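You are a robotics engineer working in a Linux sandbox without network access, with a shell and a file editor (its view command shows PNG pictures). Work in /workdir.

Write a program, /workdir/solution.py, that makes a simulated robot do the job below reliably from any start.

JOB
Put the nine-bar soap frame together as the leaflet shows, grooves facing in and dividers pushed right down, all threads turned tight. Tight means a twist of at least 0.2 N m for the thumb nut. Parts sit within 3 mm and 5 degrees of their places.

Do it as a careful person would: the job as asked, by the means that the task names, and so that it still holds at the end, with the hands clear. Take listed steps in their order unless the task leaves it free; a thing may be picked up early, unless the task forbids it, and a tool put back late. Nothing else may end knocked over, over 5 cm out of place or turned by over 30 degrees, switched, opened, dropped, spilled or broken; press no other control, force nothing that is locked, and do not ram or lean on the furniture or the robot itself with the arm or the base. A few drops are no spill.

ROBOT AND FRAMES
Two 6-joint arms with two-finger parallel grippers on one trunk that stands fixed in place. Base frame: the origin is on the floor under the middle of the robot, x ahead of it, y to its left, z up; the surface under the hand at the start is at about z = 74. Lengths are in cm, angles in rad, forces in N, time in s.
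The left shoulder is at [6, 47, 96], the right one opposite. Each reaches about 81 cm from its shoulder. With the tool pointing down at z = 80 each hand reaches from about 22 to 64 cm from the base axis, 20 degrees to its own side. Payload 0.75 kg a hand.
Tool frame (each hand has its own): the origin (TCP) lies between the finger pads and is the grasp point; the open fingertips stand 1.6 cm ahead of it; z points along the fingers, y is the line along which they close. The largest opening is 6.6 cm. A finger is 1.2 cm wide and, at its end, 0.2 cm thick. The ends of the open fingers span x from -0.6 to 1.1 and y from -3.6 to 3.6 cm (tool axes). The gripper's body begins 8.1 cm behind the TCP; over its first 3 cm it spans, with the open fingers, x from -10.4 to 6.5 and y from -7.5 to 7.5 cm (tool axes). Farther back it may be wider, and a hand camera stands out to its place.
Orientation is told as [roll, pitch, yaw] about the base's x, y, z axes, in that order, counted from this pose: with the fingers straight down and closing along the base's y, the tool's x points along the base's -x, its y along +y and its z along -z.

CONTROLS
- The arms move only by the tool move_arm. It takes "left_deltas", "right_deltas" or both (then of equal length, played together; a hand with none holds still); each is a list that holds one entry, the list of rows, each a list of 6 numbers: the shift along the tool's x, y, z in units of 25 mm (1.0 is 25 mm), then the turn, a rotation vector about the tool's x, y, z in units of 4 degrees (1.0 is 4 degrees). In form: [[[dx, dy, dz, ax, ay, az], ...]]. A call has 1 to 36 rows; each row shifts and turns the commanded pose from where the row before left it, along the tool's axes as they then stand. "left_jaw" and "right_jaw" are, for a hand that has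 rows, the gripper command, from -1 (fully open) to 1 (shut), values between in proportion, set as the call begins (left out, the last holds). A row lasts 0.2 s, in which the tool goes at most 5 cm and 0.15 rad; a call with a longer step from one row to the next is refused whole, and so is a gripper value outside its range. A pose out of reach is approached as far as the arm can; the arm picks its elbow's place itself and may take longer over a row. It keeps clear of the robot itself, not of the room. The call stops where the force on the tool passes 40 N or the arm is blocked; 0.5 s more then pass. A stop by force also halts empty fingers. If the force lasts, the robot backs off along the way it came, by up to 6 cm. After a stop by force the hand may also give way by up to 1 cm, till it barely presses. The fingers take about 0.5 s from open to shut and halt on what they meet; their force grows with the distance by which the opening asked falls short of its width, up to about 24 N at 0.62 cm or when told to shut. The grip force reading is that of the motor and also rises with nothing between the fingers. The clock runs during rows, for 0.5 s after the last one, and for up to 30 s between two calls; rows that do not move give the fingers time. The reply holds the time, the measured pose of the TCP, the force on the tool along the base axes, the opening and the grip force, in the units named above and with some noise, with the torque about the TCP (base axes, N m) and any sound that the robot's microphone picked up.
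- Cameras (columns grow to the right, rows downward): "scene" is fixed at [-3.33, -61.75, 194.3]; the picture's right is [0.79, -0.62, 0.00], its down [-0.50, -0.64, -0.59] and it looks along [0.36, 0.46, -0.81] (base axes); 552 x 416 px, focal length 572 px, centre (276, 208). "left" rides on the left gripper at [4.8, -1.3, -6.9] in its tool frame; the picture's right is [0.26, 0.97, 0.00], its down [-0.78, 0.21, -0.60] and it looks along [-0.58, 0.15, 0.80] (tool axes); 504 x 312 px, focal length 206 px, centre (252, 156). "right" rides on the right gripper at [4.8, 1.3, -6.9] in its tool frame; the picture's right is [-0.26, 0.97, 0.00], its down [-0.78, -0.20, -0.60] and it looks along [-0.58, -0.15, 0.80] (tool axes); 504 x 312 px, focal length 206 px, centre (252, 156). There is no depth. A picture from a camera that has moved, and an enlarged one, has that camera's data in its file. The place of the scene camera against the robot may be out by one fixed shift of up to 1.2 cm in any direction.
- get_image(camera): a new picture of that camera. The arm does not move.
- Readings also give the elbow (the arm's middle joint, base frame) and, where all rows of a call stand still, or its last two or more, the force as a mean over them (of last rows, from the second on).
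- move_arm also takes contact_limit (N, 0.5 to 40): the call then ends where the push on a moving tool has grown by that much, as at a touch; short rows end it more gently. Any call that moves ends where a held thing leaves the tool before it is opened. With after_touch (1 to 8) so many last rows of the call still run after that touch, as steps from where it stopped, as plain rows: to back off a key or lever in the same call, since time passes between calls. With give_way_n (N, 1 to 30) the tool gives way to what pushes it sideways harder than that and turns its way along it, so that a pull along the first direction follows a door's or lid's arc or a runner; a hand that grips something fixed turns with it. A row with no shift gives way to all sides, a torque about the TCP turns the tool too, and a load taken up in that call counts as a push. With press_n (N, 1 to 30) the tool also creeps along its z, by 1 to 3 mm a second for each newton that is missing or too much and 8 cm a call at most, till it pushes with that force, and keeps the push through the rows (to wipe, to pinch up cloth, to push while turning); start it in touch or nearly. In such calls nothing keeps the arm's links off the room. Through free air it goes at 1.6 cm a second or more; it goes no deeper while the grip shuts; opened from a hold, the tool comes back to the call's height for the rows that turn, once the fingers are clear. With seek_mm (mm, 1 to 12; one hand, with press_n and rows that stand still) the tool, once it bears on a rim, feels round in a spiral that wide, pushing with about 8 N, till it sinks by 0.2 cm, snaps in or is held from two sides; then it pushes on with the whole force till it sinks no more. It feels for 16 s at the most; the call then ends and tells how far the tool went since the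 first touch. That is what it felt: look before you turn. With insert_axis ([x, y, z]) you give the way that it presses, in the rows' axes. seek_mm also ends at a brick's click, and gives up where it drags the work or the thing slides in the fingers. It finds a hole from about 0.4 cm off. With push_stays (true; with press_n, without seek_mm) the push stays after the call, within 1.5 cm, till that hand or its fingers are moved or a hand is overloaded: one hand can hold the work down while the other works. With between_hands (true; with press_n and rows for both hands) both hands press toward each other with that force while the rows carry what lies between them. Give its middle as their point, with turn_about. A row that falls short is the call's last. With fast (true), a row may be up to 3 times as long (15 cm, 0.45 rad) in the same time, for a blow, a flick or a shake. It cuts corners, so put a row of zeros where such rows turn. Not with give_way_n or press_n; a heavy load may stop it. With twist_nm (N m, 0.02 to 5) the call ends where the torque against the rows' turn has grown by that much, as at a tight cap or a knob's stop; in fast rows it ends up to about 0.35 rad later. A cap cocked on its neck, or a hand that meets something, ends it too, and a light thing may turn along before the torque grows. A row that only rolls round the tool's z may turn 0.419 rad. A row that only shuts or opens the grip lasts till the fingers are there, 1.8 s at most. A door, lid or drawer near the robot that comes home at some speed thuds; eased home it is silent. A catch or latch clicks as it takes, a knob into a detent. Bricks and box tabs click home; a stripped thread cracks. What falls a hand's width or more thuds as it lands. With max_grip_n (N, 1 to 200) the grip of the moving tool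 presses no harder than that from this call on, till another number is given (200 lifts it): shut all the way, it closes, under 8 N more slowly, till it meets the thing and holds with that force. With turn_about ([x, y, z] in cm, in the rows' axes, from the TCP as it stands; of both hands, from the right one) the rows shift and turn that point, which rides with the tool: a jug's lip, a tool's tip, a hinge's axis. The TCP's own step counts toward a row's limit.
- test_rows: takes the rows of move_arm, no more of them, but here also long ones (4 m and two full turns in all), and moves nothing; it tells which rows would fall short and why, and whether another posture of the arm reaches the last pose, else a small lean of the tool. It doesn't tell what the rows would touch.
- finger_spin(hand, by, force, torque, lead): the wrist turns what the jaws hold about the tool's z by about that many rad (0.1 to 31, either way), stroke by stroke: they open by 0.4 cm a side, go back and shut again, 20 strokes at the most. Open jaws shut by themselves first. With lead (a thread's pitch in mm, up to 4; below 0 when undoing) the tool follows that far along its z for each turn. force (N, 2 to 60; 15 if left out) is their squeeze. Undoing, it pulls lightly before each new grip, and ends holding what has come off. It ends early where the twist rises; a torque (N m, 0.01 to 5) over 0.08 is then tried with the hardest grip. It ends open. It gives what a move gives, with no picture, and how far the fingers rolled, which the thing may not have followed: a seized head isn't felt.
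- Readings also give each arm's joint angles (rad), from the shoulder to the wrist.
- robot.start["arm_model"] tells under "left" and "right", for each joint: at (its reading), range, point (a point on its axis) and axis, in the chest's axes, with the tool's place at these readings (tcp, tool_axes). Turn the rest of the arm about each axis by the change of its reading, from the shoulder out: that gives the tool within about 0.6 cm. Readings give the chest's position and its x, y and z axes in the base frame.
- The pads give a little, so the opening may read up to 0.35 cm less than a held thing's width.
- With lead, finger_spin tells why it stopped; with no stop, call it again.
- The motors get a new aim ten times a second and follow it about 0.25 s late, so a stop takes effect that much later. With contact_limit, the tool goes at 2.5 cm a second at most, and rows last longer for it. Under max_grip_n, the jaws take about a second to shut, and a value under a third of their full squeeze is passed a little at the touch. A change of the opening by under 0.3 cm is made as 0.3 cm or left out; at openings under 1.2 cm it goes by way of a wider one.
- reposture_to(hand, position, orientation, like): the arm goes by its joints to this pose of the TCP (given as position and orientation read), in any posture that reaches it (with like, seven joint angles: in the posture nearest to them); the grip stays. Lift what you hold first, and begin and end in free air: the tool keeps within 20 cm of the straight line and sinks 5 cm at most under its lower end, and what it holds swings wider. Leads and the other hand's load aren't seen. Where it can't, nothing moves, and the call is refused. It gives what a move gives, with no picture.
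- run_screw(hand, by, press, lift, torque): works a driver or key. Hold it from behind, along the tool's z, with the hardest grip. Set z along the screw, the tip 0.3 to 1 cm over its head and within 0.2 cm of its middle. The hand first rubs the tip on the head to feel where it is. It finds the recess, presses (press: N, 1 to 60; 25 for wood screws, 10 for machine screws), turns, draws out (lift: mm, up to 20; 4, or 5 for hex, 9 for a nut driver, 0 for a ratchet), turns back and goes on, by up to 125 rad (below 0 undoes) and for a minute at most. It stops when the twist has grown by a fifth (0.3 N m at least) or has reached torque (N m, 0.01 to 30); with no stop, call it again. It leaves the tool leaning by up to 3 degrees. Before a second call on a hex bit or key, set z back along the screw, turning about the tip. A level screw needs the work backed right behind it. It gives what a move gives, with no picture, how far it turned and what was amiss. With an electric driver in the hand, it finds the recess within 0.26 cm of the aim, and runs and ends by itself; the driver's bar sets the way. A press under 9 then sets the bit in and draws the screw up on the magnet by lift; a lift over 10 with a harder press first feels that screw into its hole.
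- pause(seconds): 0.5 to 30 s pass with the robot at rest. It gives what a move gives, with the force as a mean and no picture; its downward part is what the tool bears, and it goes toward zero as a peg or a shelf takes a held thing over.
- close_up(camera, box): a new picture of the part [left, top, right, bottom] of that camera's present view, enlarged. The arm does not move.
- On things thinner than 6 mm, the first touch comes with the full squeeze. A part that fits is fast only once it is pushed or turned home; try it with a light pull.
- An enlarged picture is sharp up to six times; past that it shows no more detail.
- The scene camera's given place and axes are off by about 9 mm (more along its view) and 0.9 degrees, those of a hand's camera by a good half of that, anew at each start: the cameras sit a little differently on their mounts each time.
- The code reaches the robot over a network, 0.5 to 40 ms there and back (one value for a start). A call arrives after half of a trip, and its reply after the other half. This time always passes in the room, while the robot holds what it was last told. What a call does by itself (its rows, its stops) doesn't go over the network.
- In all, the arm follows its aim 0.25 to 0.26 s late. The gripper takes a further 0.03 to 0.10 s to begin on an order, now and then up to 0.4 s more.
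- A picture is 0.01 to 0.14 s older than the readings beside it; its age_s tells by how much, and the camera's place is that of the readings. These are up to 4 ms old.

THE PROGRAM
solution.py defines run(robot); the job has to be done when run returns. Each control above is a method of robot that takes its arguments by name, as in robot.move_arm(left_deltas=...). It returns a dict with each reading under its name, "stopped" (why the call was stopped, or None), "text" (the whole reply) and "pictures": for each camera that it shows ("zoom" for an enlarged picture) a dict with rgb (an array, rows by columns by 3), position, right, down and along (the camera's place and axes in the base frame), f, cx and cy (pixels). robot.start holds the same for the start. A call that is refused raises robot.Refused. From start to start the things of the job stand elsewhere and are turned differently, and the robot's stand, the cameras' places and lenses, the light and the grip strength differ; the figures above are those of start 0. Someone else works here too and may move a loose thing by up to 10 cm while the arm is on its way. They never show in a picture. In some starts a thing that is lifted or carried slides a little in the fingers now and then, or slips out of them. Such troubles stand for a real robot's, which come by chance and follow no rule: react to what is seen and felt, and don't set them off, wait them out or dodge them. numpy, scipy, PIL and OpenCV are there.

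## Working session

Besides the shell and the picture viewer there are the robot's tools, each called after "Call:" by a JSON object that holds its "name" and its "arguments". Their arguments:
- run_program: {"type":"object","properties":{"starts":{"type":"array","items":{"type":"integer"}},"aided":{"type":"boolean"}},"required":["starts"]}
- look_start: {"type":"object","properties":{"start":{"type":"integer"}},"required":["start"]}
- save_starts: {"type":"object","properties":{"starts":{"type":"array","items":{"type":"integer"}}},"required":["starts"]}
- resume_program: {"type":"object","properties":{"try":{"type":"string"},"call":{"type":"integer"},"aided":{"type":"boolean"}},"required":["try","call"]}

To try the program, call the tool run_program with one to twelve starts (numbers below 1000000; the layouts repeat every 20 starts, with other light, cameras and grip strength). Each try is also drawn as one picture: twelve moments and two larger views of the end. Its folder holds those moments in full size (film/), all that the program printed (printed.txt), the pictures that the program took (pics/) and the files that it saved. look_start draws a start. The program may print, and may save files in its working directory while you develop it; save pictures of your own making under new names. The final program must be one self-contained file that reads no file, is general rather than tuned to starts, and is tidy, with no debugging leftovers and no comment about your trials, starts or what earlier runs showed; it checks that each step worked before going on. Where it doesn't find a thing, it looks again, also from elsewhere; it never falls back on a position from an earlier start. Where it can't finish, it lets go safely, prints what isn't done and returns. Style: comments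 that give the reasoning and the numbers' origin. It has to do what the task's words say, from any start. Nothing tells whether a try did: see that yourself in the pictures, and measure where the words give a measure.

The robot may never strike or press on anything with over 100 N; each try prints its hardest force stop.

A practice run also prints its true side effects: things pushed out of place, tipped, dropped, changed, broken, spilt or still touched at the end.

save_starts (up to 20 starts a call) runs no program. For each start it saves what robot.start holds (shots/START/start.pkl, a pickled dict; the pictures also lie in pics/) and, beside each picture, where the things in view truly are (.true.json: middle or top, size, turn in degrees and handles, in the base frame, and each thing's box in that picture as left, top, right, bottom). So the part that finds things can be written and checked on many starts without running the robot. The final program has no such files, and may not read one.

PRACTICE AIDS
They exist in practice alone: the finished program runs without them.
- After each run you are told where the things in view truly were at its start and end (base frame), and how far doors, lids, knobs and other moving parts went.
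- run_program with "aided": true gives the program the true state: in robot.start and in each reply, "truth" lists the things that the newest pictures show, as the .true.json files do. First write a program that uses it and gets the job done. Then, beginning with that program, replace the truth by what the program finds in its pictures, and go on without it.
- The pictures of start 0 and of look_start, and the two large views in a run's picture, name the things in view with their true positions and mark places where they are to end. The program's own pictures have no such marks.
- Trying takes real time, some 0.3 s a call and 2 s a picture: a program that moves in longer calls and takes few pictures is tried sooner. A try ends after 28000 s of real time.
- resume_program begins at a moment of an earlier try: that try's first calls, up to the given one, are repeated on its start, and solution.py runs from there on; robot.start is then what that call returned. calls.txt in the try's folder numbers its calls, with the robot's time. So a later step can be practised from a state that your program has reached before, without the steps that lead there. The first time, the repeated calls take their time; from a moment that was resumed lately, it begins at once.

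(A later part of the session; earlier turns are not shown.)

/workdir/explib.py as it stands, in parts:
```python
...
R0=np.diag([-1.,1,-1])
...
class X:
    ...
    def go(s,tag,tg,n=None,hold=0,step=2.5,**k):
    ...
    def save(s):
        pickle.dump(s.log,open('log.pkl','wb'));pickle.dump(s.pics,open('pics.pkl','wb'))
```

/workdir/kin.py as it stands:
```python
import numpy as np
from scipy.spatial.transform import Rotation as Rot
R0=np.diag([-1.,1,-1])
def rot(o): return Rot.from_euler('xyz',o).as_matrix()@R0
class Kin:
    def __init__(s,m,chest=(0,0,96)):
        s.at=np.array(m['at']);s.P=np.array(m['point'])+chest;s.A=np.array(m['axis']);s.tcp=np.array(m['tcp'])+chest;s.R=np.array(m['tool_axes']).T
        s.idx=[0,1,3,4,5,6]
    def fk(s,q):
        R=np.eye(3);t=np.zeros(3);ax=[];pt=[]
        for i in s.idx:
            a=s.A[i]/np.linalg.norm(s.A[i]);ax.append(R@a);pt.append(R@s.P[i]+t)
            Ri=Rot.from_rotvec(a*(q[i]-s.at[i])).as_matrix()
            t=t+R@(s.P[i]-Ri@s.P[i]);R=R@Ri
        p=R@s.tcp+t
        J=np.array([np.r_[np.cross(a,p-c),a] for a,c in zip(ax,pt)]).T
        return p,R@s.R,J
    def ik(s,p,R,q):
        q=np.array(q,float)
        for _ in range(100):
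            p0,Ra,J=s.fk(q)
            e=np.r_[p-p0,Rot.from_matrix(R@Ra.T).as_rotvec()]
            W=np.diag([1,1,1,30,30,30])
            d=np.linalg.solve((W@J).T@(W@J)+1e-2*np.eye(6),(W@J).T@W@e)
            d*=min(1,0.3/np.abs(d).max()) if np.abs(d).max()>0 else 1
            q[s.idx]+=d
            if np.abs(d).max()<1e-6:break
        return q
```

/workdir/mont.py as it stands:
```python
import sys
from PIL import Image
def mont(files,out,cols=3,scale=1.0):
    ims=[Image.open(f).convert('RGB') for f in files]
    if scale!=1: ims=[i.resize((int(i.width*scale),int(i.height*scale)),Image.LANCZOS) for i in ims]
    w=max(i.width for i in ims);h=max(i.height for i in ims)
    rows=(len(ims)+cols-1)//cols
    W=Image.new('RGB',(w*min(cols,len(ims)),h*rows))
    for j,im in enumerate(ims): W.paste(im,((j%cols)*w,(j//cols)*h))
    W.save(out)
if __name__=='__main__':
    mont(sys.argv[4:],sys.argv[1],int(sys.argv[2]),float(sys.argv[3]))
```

```bash
cd /workdir; python3 -c "
import pickle,numpy as np
from kin import *
np.set_printoptions(suppress=True,linewidth=200,precision=2)
log=pickle.load(open('runs/004_start2/log.pkl','rb'))
am=pickle.load(open('shots/2/start.pkl','rb'))['arm_model']
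for h in ['right']:
  k=Kin(am[h])
  E=[]
  for i,(tag,cmd,d) in enumerate(log):
    q=np.array(d[h+'_joint angles']);p0,Ra,J=k.fk(q)
    E.append(np.r_[p0-d[h+'_position'],Rot.from_matrix(Ra@rot(d[h+'_orientation']).T).as_rotvec()*1000])
    qm=k.ik(np.array(d[h+'_position']),rot(d[h+'_orientation']),q)
    qc=k.ik(*cmd[h],q)
    if i>0 and i<70: print(tag,np.array(d[h+'_position'])-cmd[h][0],'dqc',np.round(1000*(qc-qp)[k.idx]).astype(int),'err',np.round(1000*(qm-qc)[k.idx]).astype(int), np.round(np.array(d[h+'_wrist_force'])).astype(int))
    qp=qc
  print(np.mean(E,0),np.std(E,0))
"
```

```text
zero [ 0.02  0.3  -0.42] dqc [0 0 0 0 0 0] err [  2  19  -8  13   6 -13] [ 5  2 -1]
small [ 0.02  0.27 -0.41] dqc [-2 -3  5  1 -2 -3] err [  2  18  -7  13   6 -10] [ 4  1 -1]
small [-0.01  0.26 -0.44] dqc [-2 -3  5  1 -2 -3] err [ 1 18 -6 14  6 -7] [ 6  2 -1]
small [-0.02  0.22 -0.43] dqc [-2 -3  5  1 -2 -3] err [ 0 18 -6 14  7 -8] [7 1 0]
small [-0.05  0.2  -0.44] dqc [-2 -3  5  1 -2 -3] err [-1 17 -4 14  6 -9] [ 6  2 -1]
small [ 0.01  0.18 -0.45] dqc [-2 -3  5  1 -2 -3] err [-1 18 -6 14  6 -8] [ 5  2 -1]
small [ 0.    0.18 -0.48] dqc [-1 -5  5  0  1 -1] err [-1 19 -5 14  5 -8] [ 6  2 -1]
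small [-0.03  0.17 -0.4 ] dqc [-1 -5  5  0  1 -1] err [-1 15 -2 14  2 -9] [ 5  2 -1]
small [-0.12  0.14 -0.51] dqc [-1 -5  5  0  1 -1] err [ -2  15   2  17   1 -13] [6 1 0]
small [-0.03  0.19 -0.52] dqc [-1 -5  5  0  1 -1] err [ -2  18  -2  17   1 -12] [5 2 0]
small [ 0.01  0.22 -0.45] dqc [-1 -5  5  0  1 -1] err [ -1  18  -4  16   2 -10] [ 4  2 -2]
small [-0.33  0.13 -0.69] dqc [ -8   1 -10   0  11  -5] err [ -2  15   8  18   1 -12] [ 1  2 -3]
small [-0.38  0.13 -0.69] dqc [ -8   2 -10   0  10  -5] err [ -2  13  10  18   1 -11] [ 0  1 -3]
small [-0.38  0.16 -0.61] dqc [ -8   2 -11   0  10  -5] err [-1 11 10 17  1 -9] [-1  0 -3]
small [-0.35  0.19 -0.54] dqc [ -7   2 -11   0  10  -5] err [ 0  8 11 18 -1 -9] [-1  0 -3]
small [-0.34  0.12 -0.49] dqc [ -7   2 -11   0  10  -5] err [ -3   6  11  19  -1 -13] [-2  0 -3]
big [-0.06 -0.19  0.43] dqc [ 645  174 -155 -550   86  783] err [ -7 -19  10  12  -5  -8] [-4 -4 -1]
zero [-0.05 -0.14  0.46] dqc [0 0 0 0 0 0] err [ -5 -18   8   9  -4  -6] [-3 -3  0]
small [-0.05 -0.07  0.4 ] dqc [ 6  5 -5 -7  9  4] err [ -3 -15   4   6  -1  -6] [-4 -4 -2]
small [-0.04 -0.13  0.42] dqc [ 6  5 -5 -7  9  4] err [ -6 -17   7  11  -3  -7] [-3 -4 -1]
small [-0.05 -0.14  0.43] dqc [ 6  5 -5 -7  9  4] err [ -5 -15   4   8   2  -9] [-3 -4 -1]
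small [-0.06 -0.11  0.4 ] dqc [ 6  5 -5 -7  9  4] err [ -3 -17   8   5  -4   1] [-3 -3  0]
small [-0.04 -0.14  0.42] dqc [ 6  5 -5 -7  9  4] err [ -4 -16   5   5   0  -5] [-4 -4  0]
small [ 0.02 -0.01  0.29] dqc [ 4 -6  4 -4  6 10] err [ -4 -10   2   6  -4  -5] [2 1 0]
small [0.15 0.14 0.11] dqc [ 4 -6  4 -4  6 10] err [-5 -2 -2  7 -9 -8] [3 2 1]
small [ 0.    0.05 -0.07] dqc [ 4 -6  4 -4  6 10] err [-3  3 -3  8  0 -7] [ 2  0 -1]
small [-0.01  0.01 -0.35] dqc [ 5 -6  4 -4  7 10] err [-2 10 -2  6  0 -1] [ 4  4 -1]
small [ 0.08  0.15 -0.52] dqc [ 5 -6  4 -3  7 10] err [-1 16 -3  2 -7  0] [ 4  4 -1]
small [-0.2   0.03 -0.73] dqc [ -6  -2  -7   1   9 -14] err [ 4 17  3  2 -2  8] [ 0  0 -3]
small [-0.28  0.01 -0.82] dqc [ -6  -1  -7   1   9 -14] err [ 5 16  8  0 -7  8] [ 0  1 -4]
small [-0.28 -0.09 -0.87] dqc [ -6  -1  -8   1   9 -14] err [  3  14  13   0 -11   5] [ 0  1 -3]
small [-0.26 -0.1  -0.86] dqc [ -5  -1  -8   1   9 -14] err [ 3 15 11 -1 -7 11] [ 1  2 -4]
small [-0.21 -0.07 -0.88] dqc [ -5  -1  -8   0   9 -14] err [ 3 17  9 -1 -8  8] [ 0  0 -4]
big [0.08 0.29 0.29] dqc [ -489  -226   372   731  -293 -2520] err [ 3 -6 -1 13 -6 -4] [1 2 0]
zero [-0.    0.27  0.29] dqc [0 0 0 0 0 0] err [  0  -6   0  18   0 -13] [1 1 0]
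small [-0.01  0.15  0.22] dqc [-1  0 -1  0  1  0] err [ -4  -4   1  20   2 -17] [-1  1  0]
small [-0.03  0.16  0.19] dqc [-1  0 -1  0  1  0] err [ -4  -4   2  20   1 -17] [0 0 0]
small [-0.04  0.17  0.16] dqc [-1  0 -1  0  1  0] err [ -3  -4   3  21   0 -17] [0 0 0]
small [-0.07  0.17  0.13] dqc [-1  0 -1  0  1  0] err [ -3  -4   4  21  -2 -18] [-2  0  1]
small [-0.11  0.18  0.1 ] dqc [-1  0 -1  0  1  0] err [ -2  -3   4  21   0 -19] [-3  0 -1]
small [0.1  0.17 0.21] dqc [ 2 -4  9  2 -5 -1] err [ -5   0  -5  19   5 -18] [1 2 0]
small [0.05 0.15 0.08] dqc [ 2 -4  9  2 -5 -1] err [ -5   4  -4  18   6 -16] [2 1 1]
small [ 0.06  0.11 -0.04] dqc [ 2 -4  9  2 -5 -1] err [ -5   8  -5  15   7 -12] [4 1 1]
small [ 0.09  0.11 -0.09] dqc [ 2 -4  9  2 -5 -1] err [ -7  11  -6  20   8 -19] [5 0 0]
small [ 0.05  0.1  -0.25] dqc [ 2 -4  9  2 -5 -1] err [ -6  16  -5  18   7 -18] [ 6  2 -1]
small [-0.21  0.04 -0.4 ] dqc [  5   3 -11  -4   5  10] err [ -5  11   6  21   2 -23] [ 1  0 -3]
small [-0.32 -0.06 -0.41] dqc [  5   3 -11  -4   5  10] err [ -7   7  11  22   1 -23] [-1 -2 -4]
small [-0.25 -0.01 -0.33] dqc [  5   3 -11  -4   5   9] err [ -6   5  10  23  -1 -24] [ 0 -1 -3]
small [-0.2  -0.03 -0.14] dqc [  5   4 -11  -4   5   9] err [ -7  -1   9  21   0 -22] [-2  0 -2]
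small [-0.19 -0.05 -0.1 ] dqc [  5   4 -11  -4   5   9] err [ -8  -2   9  22  -1 -24] [-2 -1 -1]
big [-0.15 -0.12  0.26] dqc [  15  324 -519  -43  331 -185] err [ -4 -11   9   8   0   0] [-5 -3 -1]
zero [-0.13 -0.11  0.27] dqc [0 0 0 0 0 0] err [ -4 -10   7   8   1  -2] [-6 -2 -1]
small [ 0.14 -0.08  0.29] dqc [  6 -10  15   0  -9  11] err [ -7  -1  -7   8   9 -12] [3 0 2]
small [ 0.14 -0.09 -0.08] dqc [  6 -10  15   0  -9  11] err [ -8   8  -7   9   9 -15] [4 0 1]
small [ 0.13 -0.03 -0.43] dqc [  6 -10  15   0  -9  11] err [ -6  18  -9   9  10 -12] [6 2 1]
small [ 0.04 -0.01 -0.81] dqc [ 6 -9 15  0 -9 11] err [ -6  25  -4  12   6 -14] [6 3 0]
small [ 0.08  0.06 -0.75] dqc [ 6 -9 15  0 -9 11] err [ -5  24  -6  12   4 -12] [6 3 0]
small [ 0.06  0.08 -0.78] dqc [  3  -5   6   2 -12  -1] err [-3 26 -7  9  6 -8] [ 5  3 -1]
small [ 0.01 -0.03 -0.73] dqc [  3  -5   6   2 -12  -1] err [-4 21 -2  8  4 -6] [ 6  2 -1]
small [ 0.02  0.01 -0.79] dqc [  3  -5   6   2 -12  -1] err [-4 23 -4  9  5 -6] [6 3 0]
small [ 0.05 -0.06 -0.75] dqc [  3  -5   6   2 -12  -1] err [-7 22 -3 11  6 -8] [6 2 1]
small [ 0.04 -0.02 -0.78] dqc [  3  -5   6   2 -12  -1] err [-5 22 -2 11  3 -6] [ 7  2 -1]
small [ 0.07  0.13 -0.7 ] dqc [  3  -8   8  -7 -11   9] err [ -4  25  -8  15   7 -14] [6 3 0]
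small [ 0.1   0.07 -0.74] dqc [  3  -8   8  -7 -11   9] err [ -7  26  -7  19   7 -20] [6 3 0]
small [ 0.07  0.13 -0.69] dqc [  3  -8   8  -7 -11   9] err [ -2  25 -10   9   9  -7] [ 6  3 -1]
small [ 0.09  0.15 -0.7 ] dqc [  3  -8   8  -8 -11  10] err [ -3  26  -9  13   7 -11] [6 2 0]
small [ 0.12  0.1  -0.74] dqc [  3  -8   8  -8 -10  10] err [ -6  25  -7  16   5 -16] [5 2 0]
big [-0.06  0.23 -0.36] dqc [  20  -68  293 -345   39  -75] err [ -5  14  -2  22  -4 -10] [ 4  2 -2]
zero [-0.08  0.16 -0.34] dqc [0 0 0 0 0 0] err [ -4  13  -2  17  -1 -10] [ 3  1 -2]
[ 0.01 -0.    0.   -0.1  -0.02  0.03] [0.02 0.03 0.03 0.88 1.07 1.14]
```

```bash
cd /workdir; cat > exp.py <<'E'
def box_at(p,P,w):
    d=np.array(P)-p['position'];z=d@p['along']
    u=p['cx']+p['f']*(d@p['right'])/z;v=p['cy']+p['f']*(d@p['down'])/z
    H,W=p['rgb'].shape[:2]
    hw=max(p['f']*w/z/2,W/12);hh=hw*H/W
    hw=min(hw,W/2);hh=min(hh,H/2)
    u=np.clip(u,hw,W-hw);v=np.clip(v,hh,H-hh)
    return [u-hw,v-hh,u+hw,v+hh]
def run(robot):
    x=X(robot)
    x.go('a',{'left':([25,35,100],rot([0,0,0]))})
    for i,(p,o) in enumerate([([36,-16,98],[0,0,0]),([36,-16,90],[0,0,0]),([42,-32,92],[0,0,1.4]),([36,-26,90],[0,0,.7]),([42,-24,86],[0,0,-0.3]),([46,-16,90],[0,0,-1.5])]):
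        x.go('v',{'right':(p,rot(o))},hold=2)
        pic=x.pic(f'v{i}','right')
        for c in [(-8,-12),(8,-12),(-8,12),(8,12)]:
            x.pic(f'v{i}z','right',box_at(pic,[45.6+c[0],-15.9+c[1],79],14))
    x.save()
E
cat explib.py exp.py > solution.py
```

```text
(no output)
```

Call:
{"name": "run_program", "arguments": {"starts": [3], "aided": true}}

```text
start 3: the program ran to its end; ended at 18 s after 37 calls; force stops 0; side effects: none; picture: runs/005_start3/film.png
truly, at the start (base frame, cm): frame base middle [45.6, -15.9, 78.4], turned -93.0 degrees; frame side middle [48.8, 14.7, 77.1], turned -92.0 degrees; frame side middle [53.2, 14.6, 77.1], turned -92.0 degrees; frame end middle [48.8, -42.5, 77.1], turned -90.0 degrees; frame end middle [53.2, -42.5, 77.1], turned -90.0 degrees; long divider middle [41.2, 15.0, 76.9], turned -92.0 degrees; long divider middle [44.8, 14.9, 76.9], turned -92.0 degrees; cross divider middle [41.2, -42.5, 76.9], turned -90.0 degrees; cross divider middle [44.8, -42.5, 76.9], turned -90.0 degrees; clamp bar middle [37.0, 15.1, 76.2], turned -92.0 degrees; clamp bar middle [28.7, 7.0, 75.0], turned -87.0 degrees; thumb nut middle [28.6, -16.5, 74.8], turned -21.0 degrees; thumb nut middle [34.7, -40.1, 75.6], turned 90.0 degrees; thumb nut middle [33.9, -48.1, 75.6], turned 157.0 degrees; thumb nut middle [53.5, -57.1, 74.8], turned 97.0 degrees; long parts rack middle [43.2, 14.9, 75.1], turned -92.0 degrees
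truly, at the end (base frame, cm): frame base middle [45.6, -15.9, 78.4], turned -93.0 degrees; frame side middle [48.8, 14.7, 77.1], turned -92.0 degrees; frame side middle [53.2, 14.6, 77.1], turned -92.0 degrees; frame end middle [48.8, -42.5, 77.1], turned -90.0 degrees; frame end middle [53.2, -42.5, 77.1], turned -90.0 degrees; long divider middle [41.2, 15.0, 76.9], turned -92.0 degrees; long divider middle [44.8, 14.9, 76.9], turned -92.0 degrees; cross divider middle [41.2, -42.5, 76.9], turned -90.0 degrees; cross divider middle [44.8, -42.5, 76.9], turned -90.0 degrees; clamp bar middle [37.0, 15.1, 76.2], turned -92.0 degrees; clamp bar middle [28.7, 7.0, 75.0], turned -87.0 degrees; thumb nut middle [28.6, -16.5, 74.8], turned -21.0 degrees; thumb nut middle [34.7, -40.1, 75.6], turned 90.0 degrees; thumb nut middle [33.9, -48.1, 75.6], turned 157.0 degrees; thumb nut middle [53.5, -57.1, 74.8], turned 97.0 degrees; frame leaflet middle [74.2, -8.7, 87.3], turned -74.0 degrees
```

```bash
cd /workdir; ls runs/005_start3/pics | grep png | tr '\n' ' '; python3 mont.py view/a.png 3 1 runs/005_start3/pics/0*[1-9]_right.png
```

```text
000_left.png 000_right.png 000_scene.png 004_right.png 005_zoom.png 006_zoom.png 007_zoom.png 008_zoom.png 010_right.png 011_zoom.png 012_zoom.png 013_zoom.png 014_zoom.png 016_right.png 017_zoom.png 018_zoom.png 019_zoom.png 020_zoom.png 023_right.png 024_zoom.png 025_zoom.png 026_zoom.png 027_zoom.png 029_right.png 030_zoom.png 031_zoom.png 032_zoom.png 033_zoom.png 036_right.png 037_zoom.png 038_zoom.png 039_zoom.png 040_zoom.png 
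```

View /workdir/view/a.png

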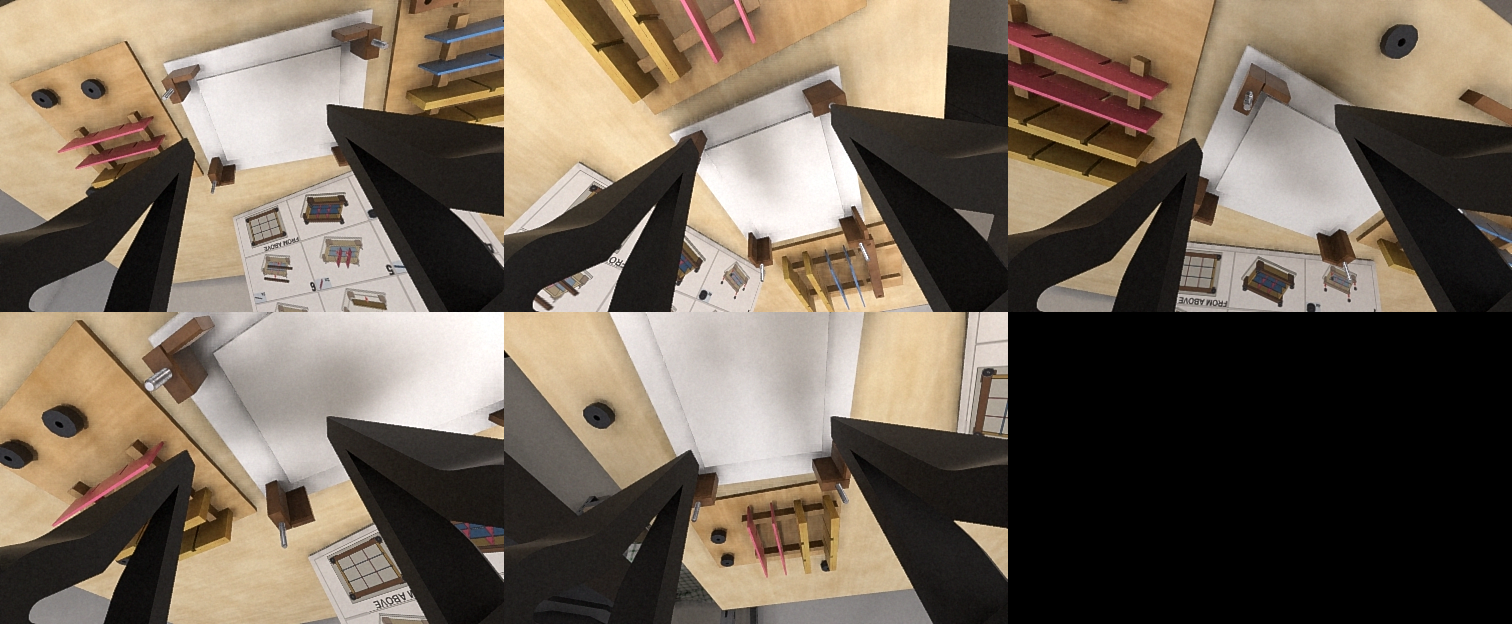

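```bash
cd /workdir; d=runs/005_start3/pics; python3 mont.py view/a.png 3 1.1 $d/005_zoom.png $d/006_zoom.png $d/007_zoom.png $d/011_zoom.png $d/012_zoom.png $d/024_zoom.png $d/027_zoom.png $d/030_zoom.png $d/031_zoom.png; cat $d/030_zoom.json
```

```text
{"position": [37.5, -21.44, 93.18], "right": [0.5311, 0.8473, 0.0023], "down": [0.6779, -0.4264, 0.5989], "along": [0.5085, -0.3165, -0.8008], "f": 484.2, "cx": 448.3, "cy": 360.1, "age_s": 0.027}
```

View /workdir/view/a.png

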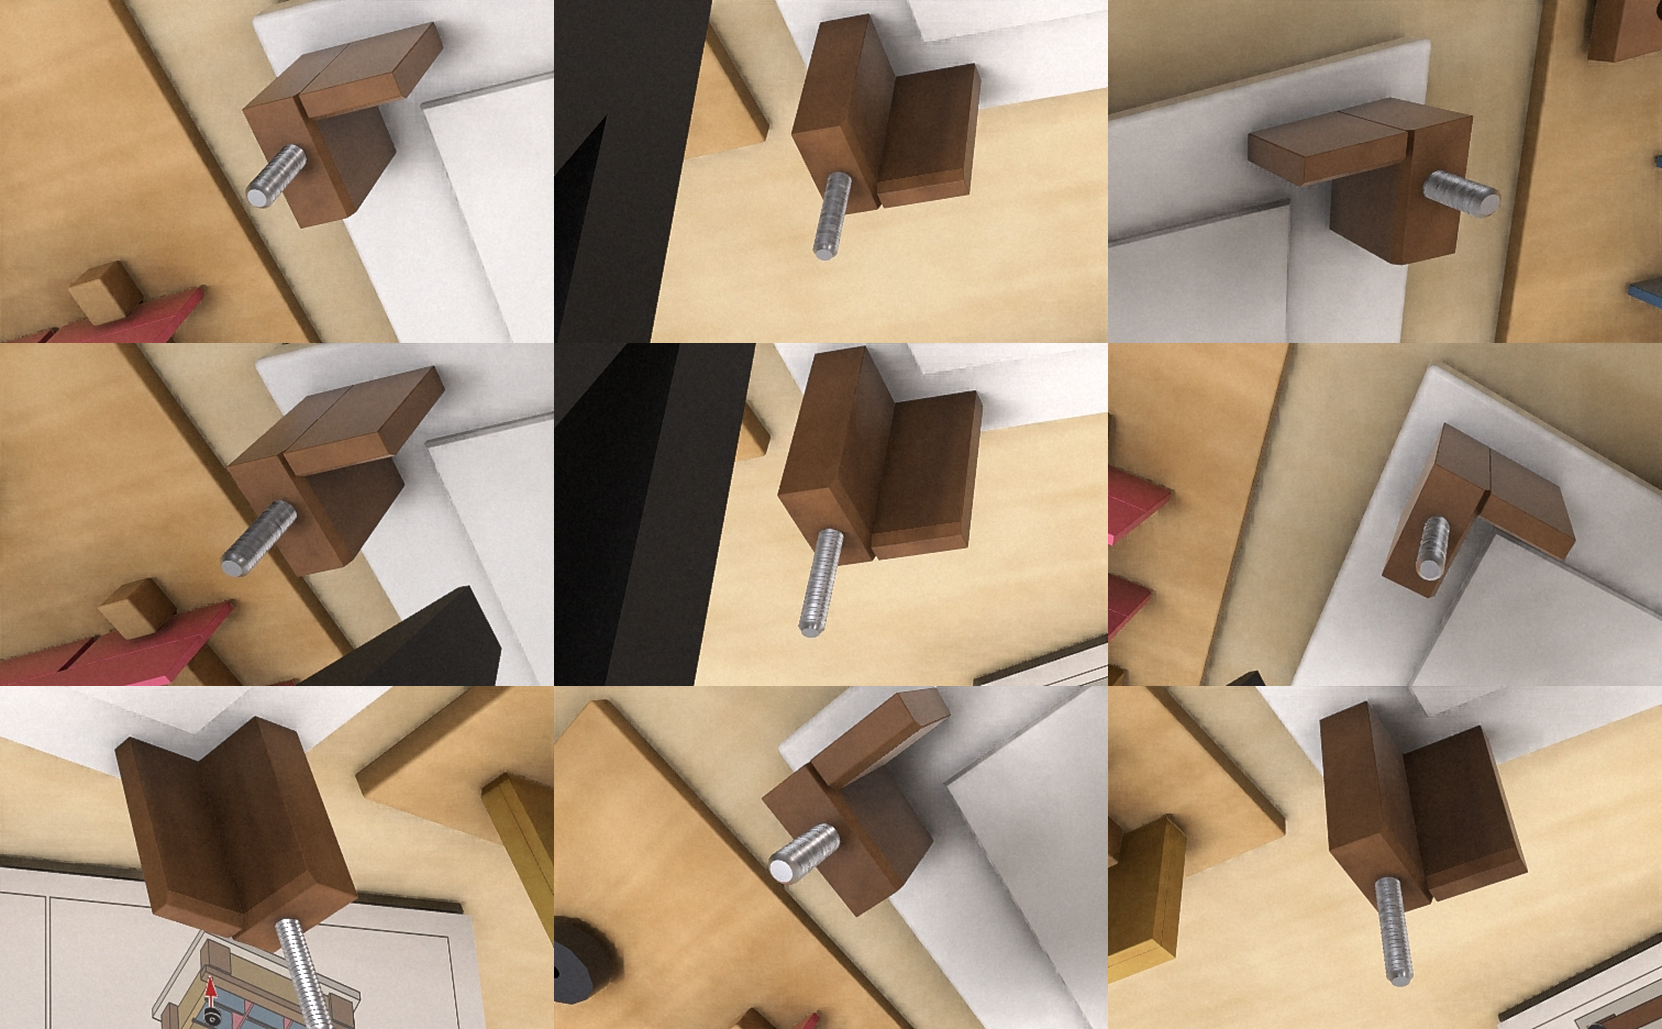

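```bash
cd /workdir; cat > exp.py <<'E'
def run(robot):
    x=X(robot)
    x.go('a',{'left':([25,35,100],rot([0,0,0]))})
    x.go('a',{'right':([40,-13.1,92],rot([0,0,0]))})
    x.go('a',{'right':([43.4,-12.8,92],rot([0,0,0]))},hold=2)
    x.pic('a','right')
    x.go('a',{'right':([43.4,-12.8,82],rot([0,0,0]))},hold=2,step=1)
    x.pic('a','right')
    x.go('a',{'right':([43.4,-12.8,79.5],rot([0,0,0]))},hold=2,step=1,right_jaw=1)
    x.pic('a','right')
    print(x.r['right_position'],x.r['right_wrist_force'])
    for i in range(8):
        x.go('a',{'right':([43.4-2*i-2,-12.8,79.5],rot([0,0,0]))},hold=2,step=.5)
        print(x.r['right_position'],x.r['right_wrist_force'])
    x.pic('a','right')
    x.save()
E
cat > exp.py <<'E'
def run(robot):
    x=X(robot)
    x.go('a',{'left':([25,35,100],rot([0,0,0]))})
    P=np.array([37.7,-27.4,0])
    x.go('a',{'right':(P+[0,0,92],rot([0,0,0]))},hold=2)
    x.pic('a','right')
    x.go('a',{'right':(P+[0,0,79],rot([0,0,0]))},hold=2,step=1)
    x.pic('a','right')
    x.go('a',{'right':(P+[0,0,79],rot([0,0,0]))},hold=4,step=1,right_jaw=1)
    x.pic('a','right')
    print(x.r['right_position'],x.r['right_wrist_force'],x.r['right_grip_width'])
    for i in range(5):
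        x.go('a',{'right':(P+[-2*i-2,0,79],rot([0,0,0]))},hold=2,step=.5)
        print(x.r['right_position'],x.r['right_wrist_force'],x.r['right_ft_torque'])
    x.pic('a','right')
    x.go('a',{'right':(x.cmd['right'][0],None)},hold=4,right_jaw=-1)
    x.go('a',{'right':(x.cmd['right'][0]+[0,0,12],None)})
    x.save()
E
cat explib.py exp.py > solution.py
```

```text
(no output)
```

Call:
{"name": "run_program", "arguments": {"starts": [3], "aided": true}}

```text
start 3: the program ran to its end; ended at 23 s after 15 calls; force stops 0; side effects: none; picture: runs/006_start3/film.png
truly, at the start (base frame, cm): frame base middle [45.6, -15.9, 78.4], turned -93.0 degrees; frame side middle [48.8, 14.7, 77.1], turned -92.0 degrees; frame side middle [53.2, 14.6, 77.1], turned -92.0 degrees; frame end middle [48.8, -42.5, 77.1], turned -90.0 degrees; frame end middle [53.2, -42.5, 77.1], turned -90.0 degrees; long divider middle [41.2, 15.0, 76.9], turned -92.0 degrees; long divider middle [44.8, 14.9, 76.9], turned -92.0 degrees; cross divider middle [41.2, -42.5, 76.9], turned -90.0 degrees; cross divider middle [44.8, -42.5, 76.9], turned -90.0 degrees; clamp bar middle [37.0, 15.1, 76.2], turned -92.0 degrees; clamp bar middle [28.7, 7.0, 75.0], turned -87.0 degrees; thumb nut middle [28.6, -16.5, 74.8], turned -21.0 degrees; thumb nut middle [34.7, -40.1, 75.6], turned 90.0 degrees; thumb nut middle [33.9, -48.1, 75.6], turned 157.0 degrees; thumb nut middle [53.5, -57.1, 74.8], turned 97.0 degrees; long parts rack middle [43.2, 14.9, 75.1], turned -92.0 degrees
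truly, at the end (base frame, cm): frame base middle [37.4, -16.9, 78.4], turned -104.0 degrees; frame side middle [48.8, 14.7, 77.1], turned -92.0 degrees; frame side middle [53.2, 14.6, 77.1], turned -92.0 degrees; frame end middle [48.8, -42.5, 77.1], turned -90.0 degrees; frame end middle [53.2, -42.5, 77.1], turned -90.0 degrees; long divider middle [41.2, 15.0, 76.9], turned -92.0 degrees; long divider middle [44.8, 14.9, 76.9], turned -92.0 degrees; cross divider middle [41.2, -42.5, 76.9], turned -90.0 degrees; cross divider middle [44.8, -42.5, 76.9], turned -90.0 degrees; clamp bar middle [37.0, 15.1, 76.2], turned -92.0 degrees; clamp bar middle [28.4, 7.0, 75.0], turned -89.0 degrees; thumb nut middle [25.6, -15.9, 74.8], turned -36.0 degrees; thumb nut middle [34.7, -40.1, 75.6], turned 90.0 degrees; thumb nut middle [33.9, -48.1, 75.6], turned 157.0 degrees; thumb nut middle [53.5, -57.1, 74.8], turned 97.0 degrees; short parts rack middle [43.2, -42.5, 75.1], turned -90.0 degrees
[37.92, -27.28, 79.54] [1.5, 1.0, 13.3] 1.44
[37.03, -27.36, 79.54] [15.9, 3.3, 3.8] [-0.11, 0.18, -0.5]
[35.02, -27.41, 79.55] [15.4, 3.1, 4.7] [-0.11, 0.13, -0.58]
[33.1, -27.36, 79.51] [15.8, 2.6, 5.8] [-0.19, 0.19, -0.54]
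[31.12, -27.28, 79.48] [15.9, 2.6, 6.4] [-0.15, 0.13, -0.54]
[29.14, -27.28, 79.45] [17.0, 1.9, 6.5] [-0.27, 0.27, -0.62]
```

View /workdir/runs/006_start3/film.png

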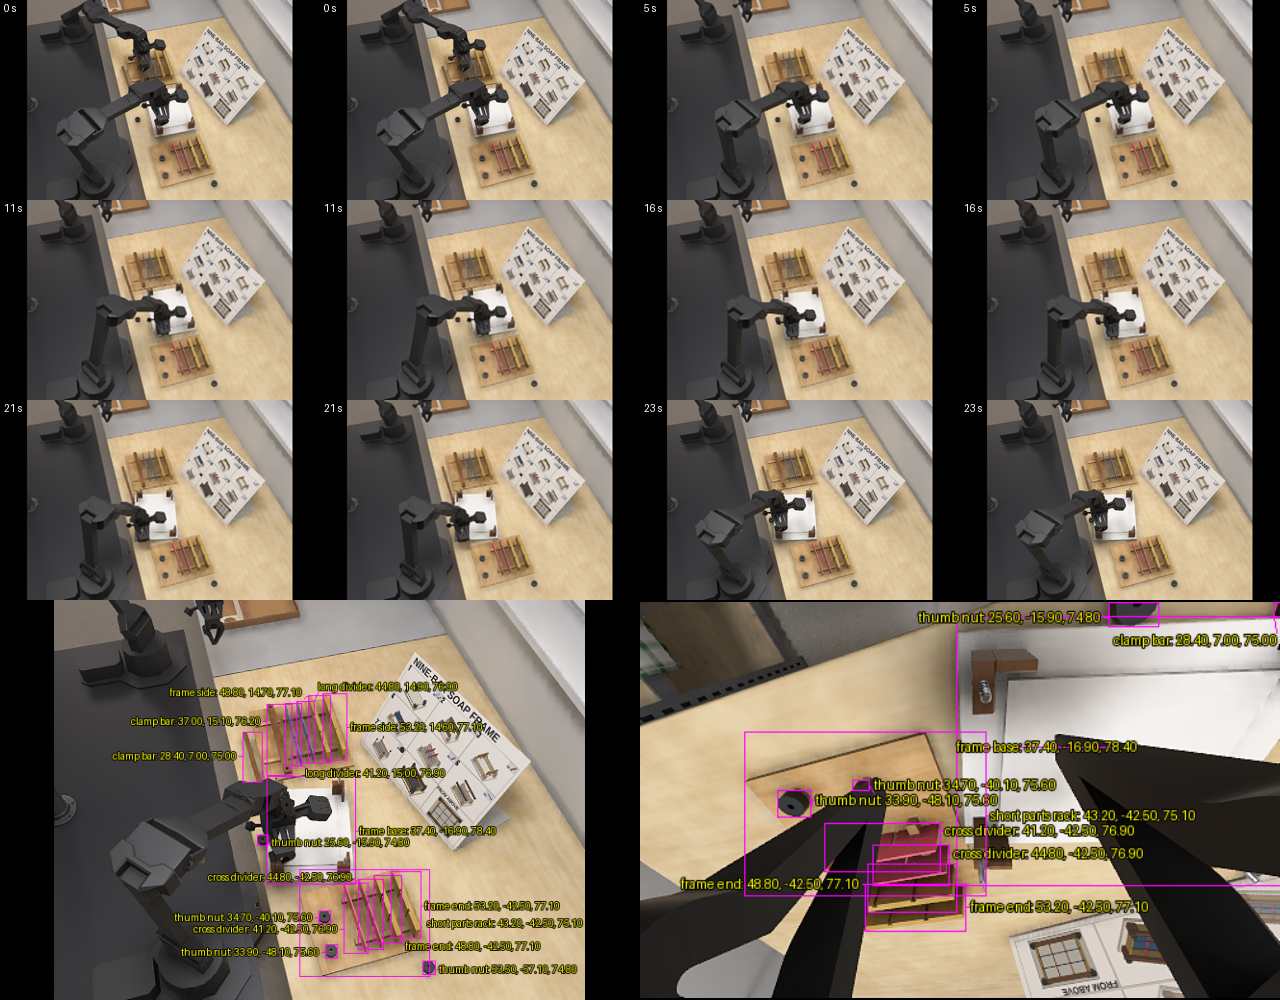

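```bash
cd /workdir
cat >> explib.py <<'E'
def box_at(p,P,w):
    d=np.array(P)-p['position'];z=d@p['along']
    u=p['cx']+p['f']*(d@p['right'])/z;v=p['cy']+p['f']*(d@p['down'])/z
    H,W=p['rgb'].shape[:2]
    hw=max(p['f']*w/z/2,W/12);hh=hw*H/W
    hw=min(hw,W/2);hh=min(hh,H/2)
    u=np.clip(u,hw,W-hw);v=np.clip(v,hh,H-hh)
    return [u-hw,v-hh,u+hw,v+hh]
def tiles(x,tag,cam,n,rows):
    for r in range(rows):
        for c in range(n):
            x.pic(tag,cam,[504/n*c,312/n*r,504/n*(c+1),312/n*(r+1)])
E
cat > exp.py <<'E'
def run(robot):
    x=X(robot)
    L=[([32,29,92],[0,0,0]),([40,29,88],[0,0,0]),([42,22,86],[0,-.3,0]),([42,38,86],[0,-.3,0]),([46,44,88],[0,-.2,-1.2]),([52,29,92],[0,0,-1.5]),([30,20,86],[0,0,0])]
    R=[([34,-27,92],[0,0,0]),([42,-27,88],[0,0,0]),([42,-22,86],[0,-.3,0]),([42,-34,86],[0,-.3,0]),([48,-42,86],[0,-.2,1.2]),([52,-34,88],[0,0,1.5]),([39,-27,82],[0,0,0])]
    for i,(l,r) in enumerate(zip(L,R)):
        x.go('v',{'left':(l[0],rot(l[1])),'right':(r[0],rot(r[1]))},hold=2)
        for h in('left','right'):
            x.pic(f'v{i}',h);tiles(x,f'v{i}',h,3,2)
    x.save()
E
cat explib.py exp.py > solution.py
```

```text
(no output)
```

Call:
{"name": "run_program", "arguments": {"starts": [6], "aided": true}}

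```text
start 6: the program ran to its end; ended at 21 s after 105 calls; force stops 0; side effects: none; picture: runs/007_start6/film.png
truly, at the start (base frame, cm): frame base middle [51.2, -0.5, 78.4], turned -90.0 degrees; frame side middle [53.6, 29.7, 77.1], turned -86.0 degrees; frame side middle [57.9, 30.0, 77.1], turned -86.0 degrees; frame end middle [53.8, -27.5, 77.1], turned -90.0 degrees; frame end middle [58.2, -27.5, 77.1], turned -90.0 degrees; long divider middle [46.0, 29.2, 76.9], turned -86.0 degrees; long divider middle [49.6, 29.4, 76.9], turned -86.0 degrees; cross divider middle [46.2, -27.5, 76.9], turned -90.0 degrees; cross divider middle [49.8, -27.5, 76.9], turned -90.0 degrees; clamp bar middle [41.8, 28.9, 76.2], turned -86.0 degrees; clamp bar middle [33.2, 20.6, 74.6], turned -86.0 degrees; thumb nut middle [37.1, -17.9, 75.6], turned -119.0 degrees; thumb nut middle [39.7, -25.1, 75.6], turned 90.0 degrees; thumb nut middle [39.7, -29.9, 75.6], turned 90.0 degrees; thumb nut middle [32.5, -32.8, 74.8], turned -67.0 degrees; short parts rack middle [48.2, -27.5, 75.1], turned -90.0 degrees
truly, at the end (base frame, cm): frame base middle [51.2, -0.5, 78.4], turned -90.0 degrees; frame side middle [53.6, 29.7, 77.1], turned -86.0 degrees; frame side middle [57.9, 30.0, 77.1], turned -86.0 degrees; frame end middle [53.8, -27.5, 77.1], turned -90.0 degrees; frame end middle [58.2, -27.5, 77.1], turned -90.0 degrees; long divider middle [46.0, 29.2, 76.9], turned -86.0 degrees; long divider middle [49.6, 29.4, 76.9], turned -86.0 degrees; cross divider middle [46.2, -27.5, 76.9], turned -90.0 degrees; cross divider middle [49.8, -27.5, 76.9], turned -90.0 degrees; clamp bar middle [41.8, 28.9, 76.2], turned -86.0 degrees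; clamp bar middle [33.2, 20.6, 74.6], turned -86.0 degrees; thumb nut middle [37.1, -17.9, 75.6], turned -119.0 degrees; thumb nut middle [39.7, -25.1, 75.6], turned 90.0 degrees; thumb nut middle [39.7, -29.9, 75.6], turned 90.0 degrees; thumb nut middle [32.5, -32.8, 74.8], turned -67.0 degrees; short parts rack middle [48.2, -27.5, 75.1], turned -90.0 degrees
```

```bash
cd /workdir; cat > stitch.py <<'E'
import pickle,sys,numpy as np
from PIL import Image
def stitch(run,tag,cam):
    P=[p for p in pickle.load(open(f'runs/{run}/pics.pkl','rb')) if p[0]==tag and p[1]==cam and p[2] is not None]
    im=np.vstack([np.hstack([p[3]['rgb'] for p in P[r*3:r*3+3]]) for r in range(len(P)//3)])
    return im
if __name__=='__main__':
    Image.fromarray(np.vstack([stitch(sys.argv[1],*a.split(':')) for a in sys.argv[2:]])).save('view/a.png')
E
python3 stitch.py 007_start6 v2:left v4:right
```

```text
(no output)
```

View /workdir/view/a.png

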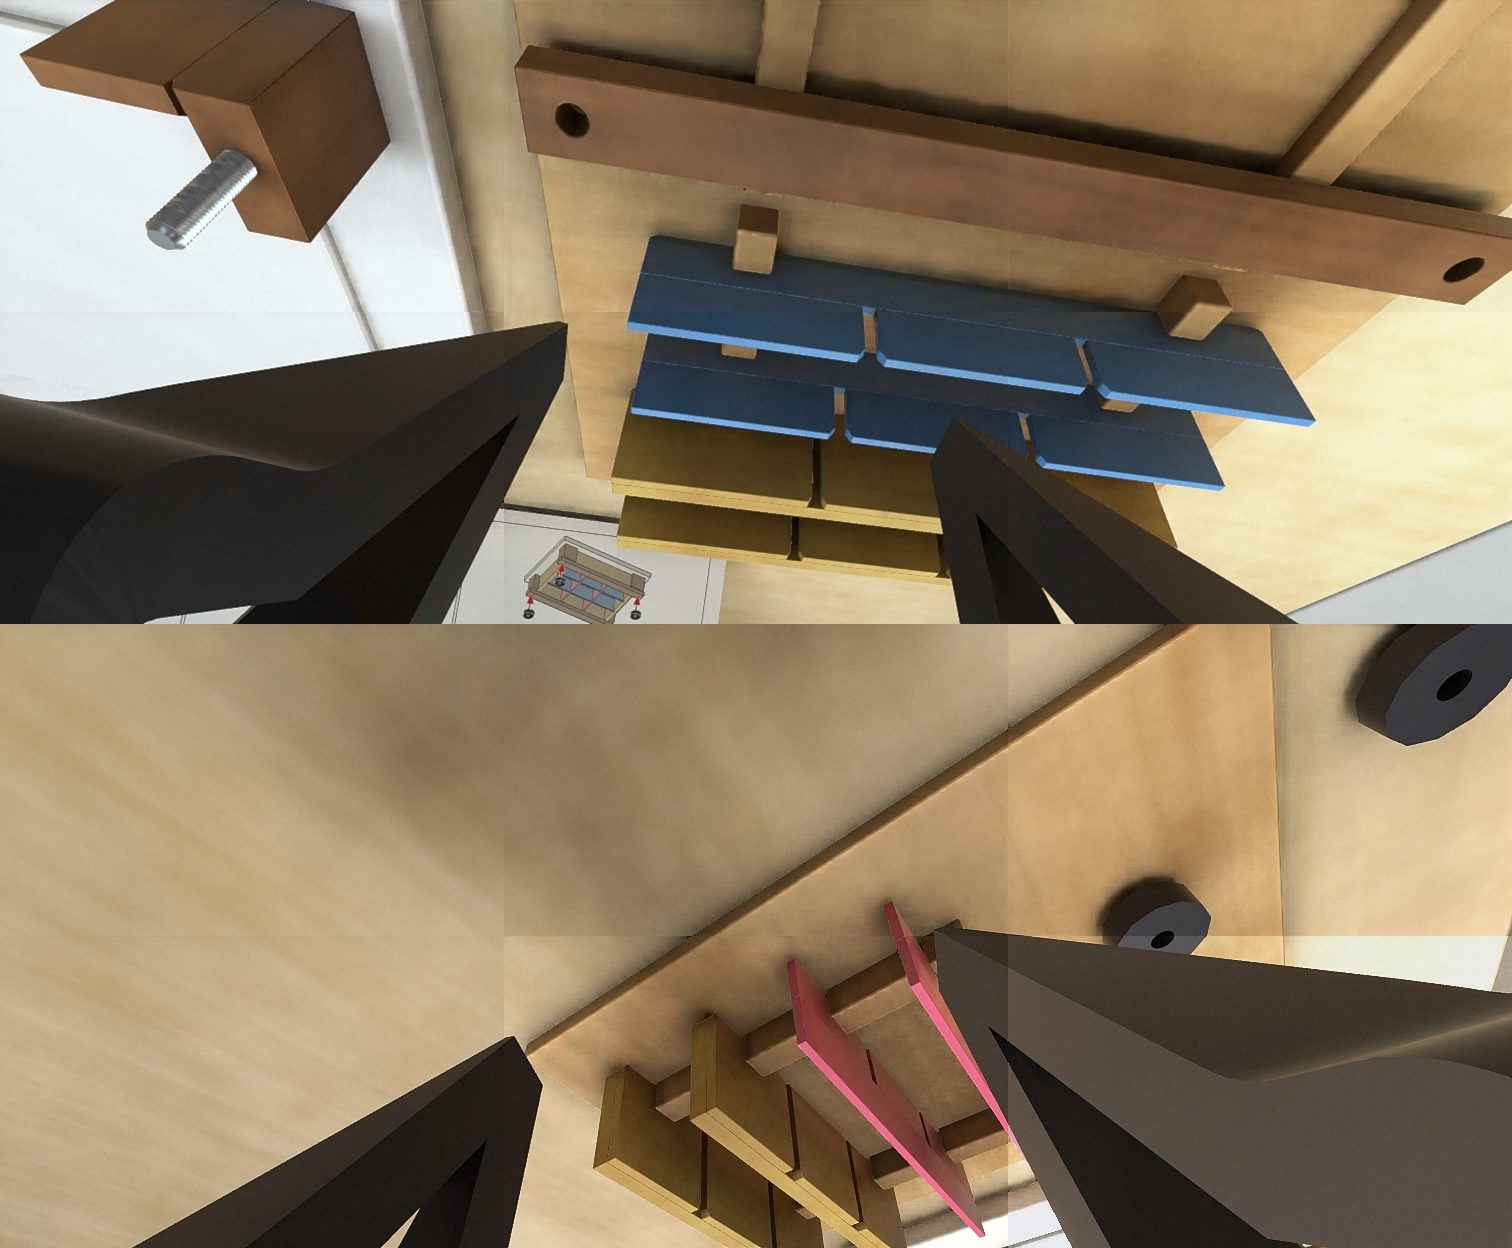

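```bash
cd /workdir; python3 - <<'E'
from stitch import *
a=stitch('007_start6','v5','left');b=stitch('007_start6','v5','right');c=stitch('007_start6','v6','left');d=stitch('007_start6','v2','right')
im=np.vstack([np.hstack([a[:,200:1100],b[:,400:1300]]),np.hstack([c[:,0:900],d[:,300:1200]])])
Image.fromarray(im).save('view/a.png')
E
```

```text
(no output)
```

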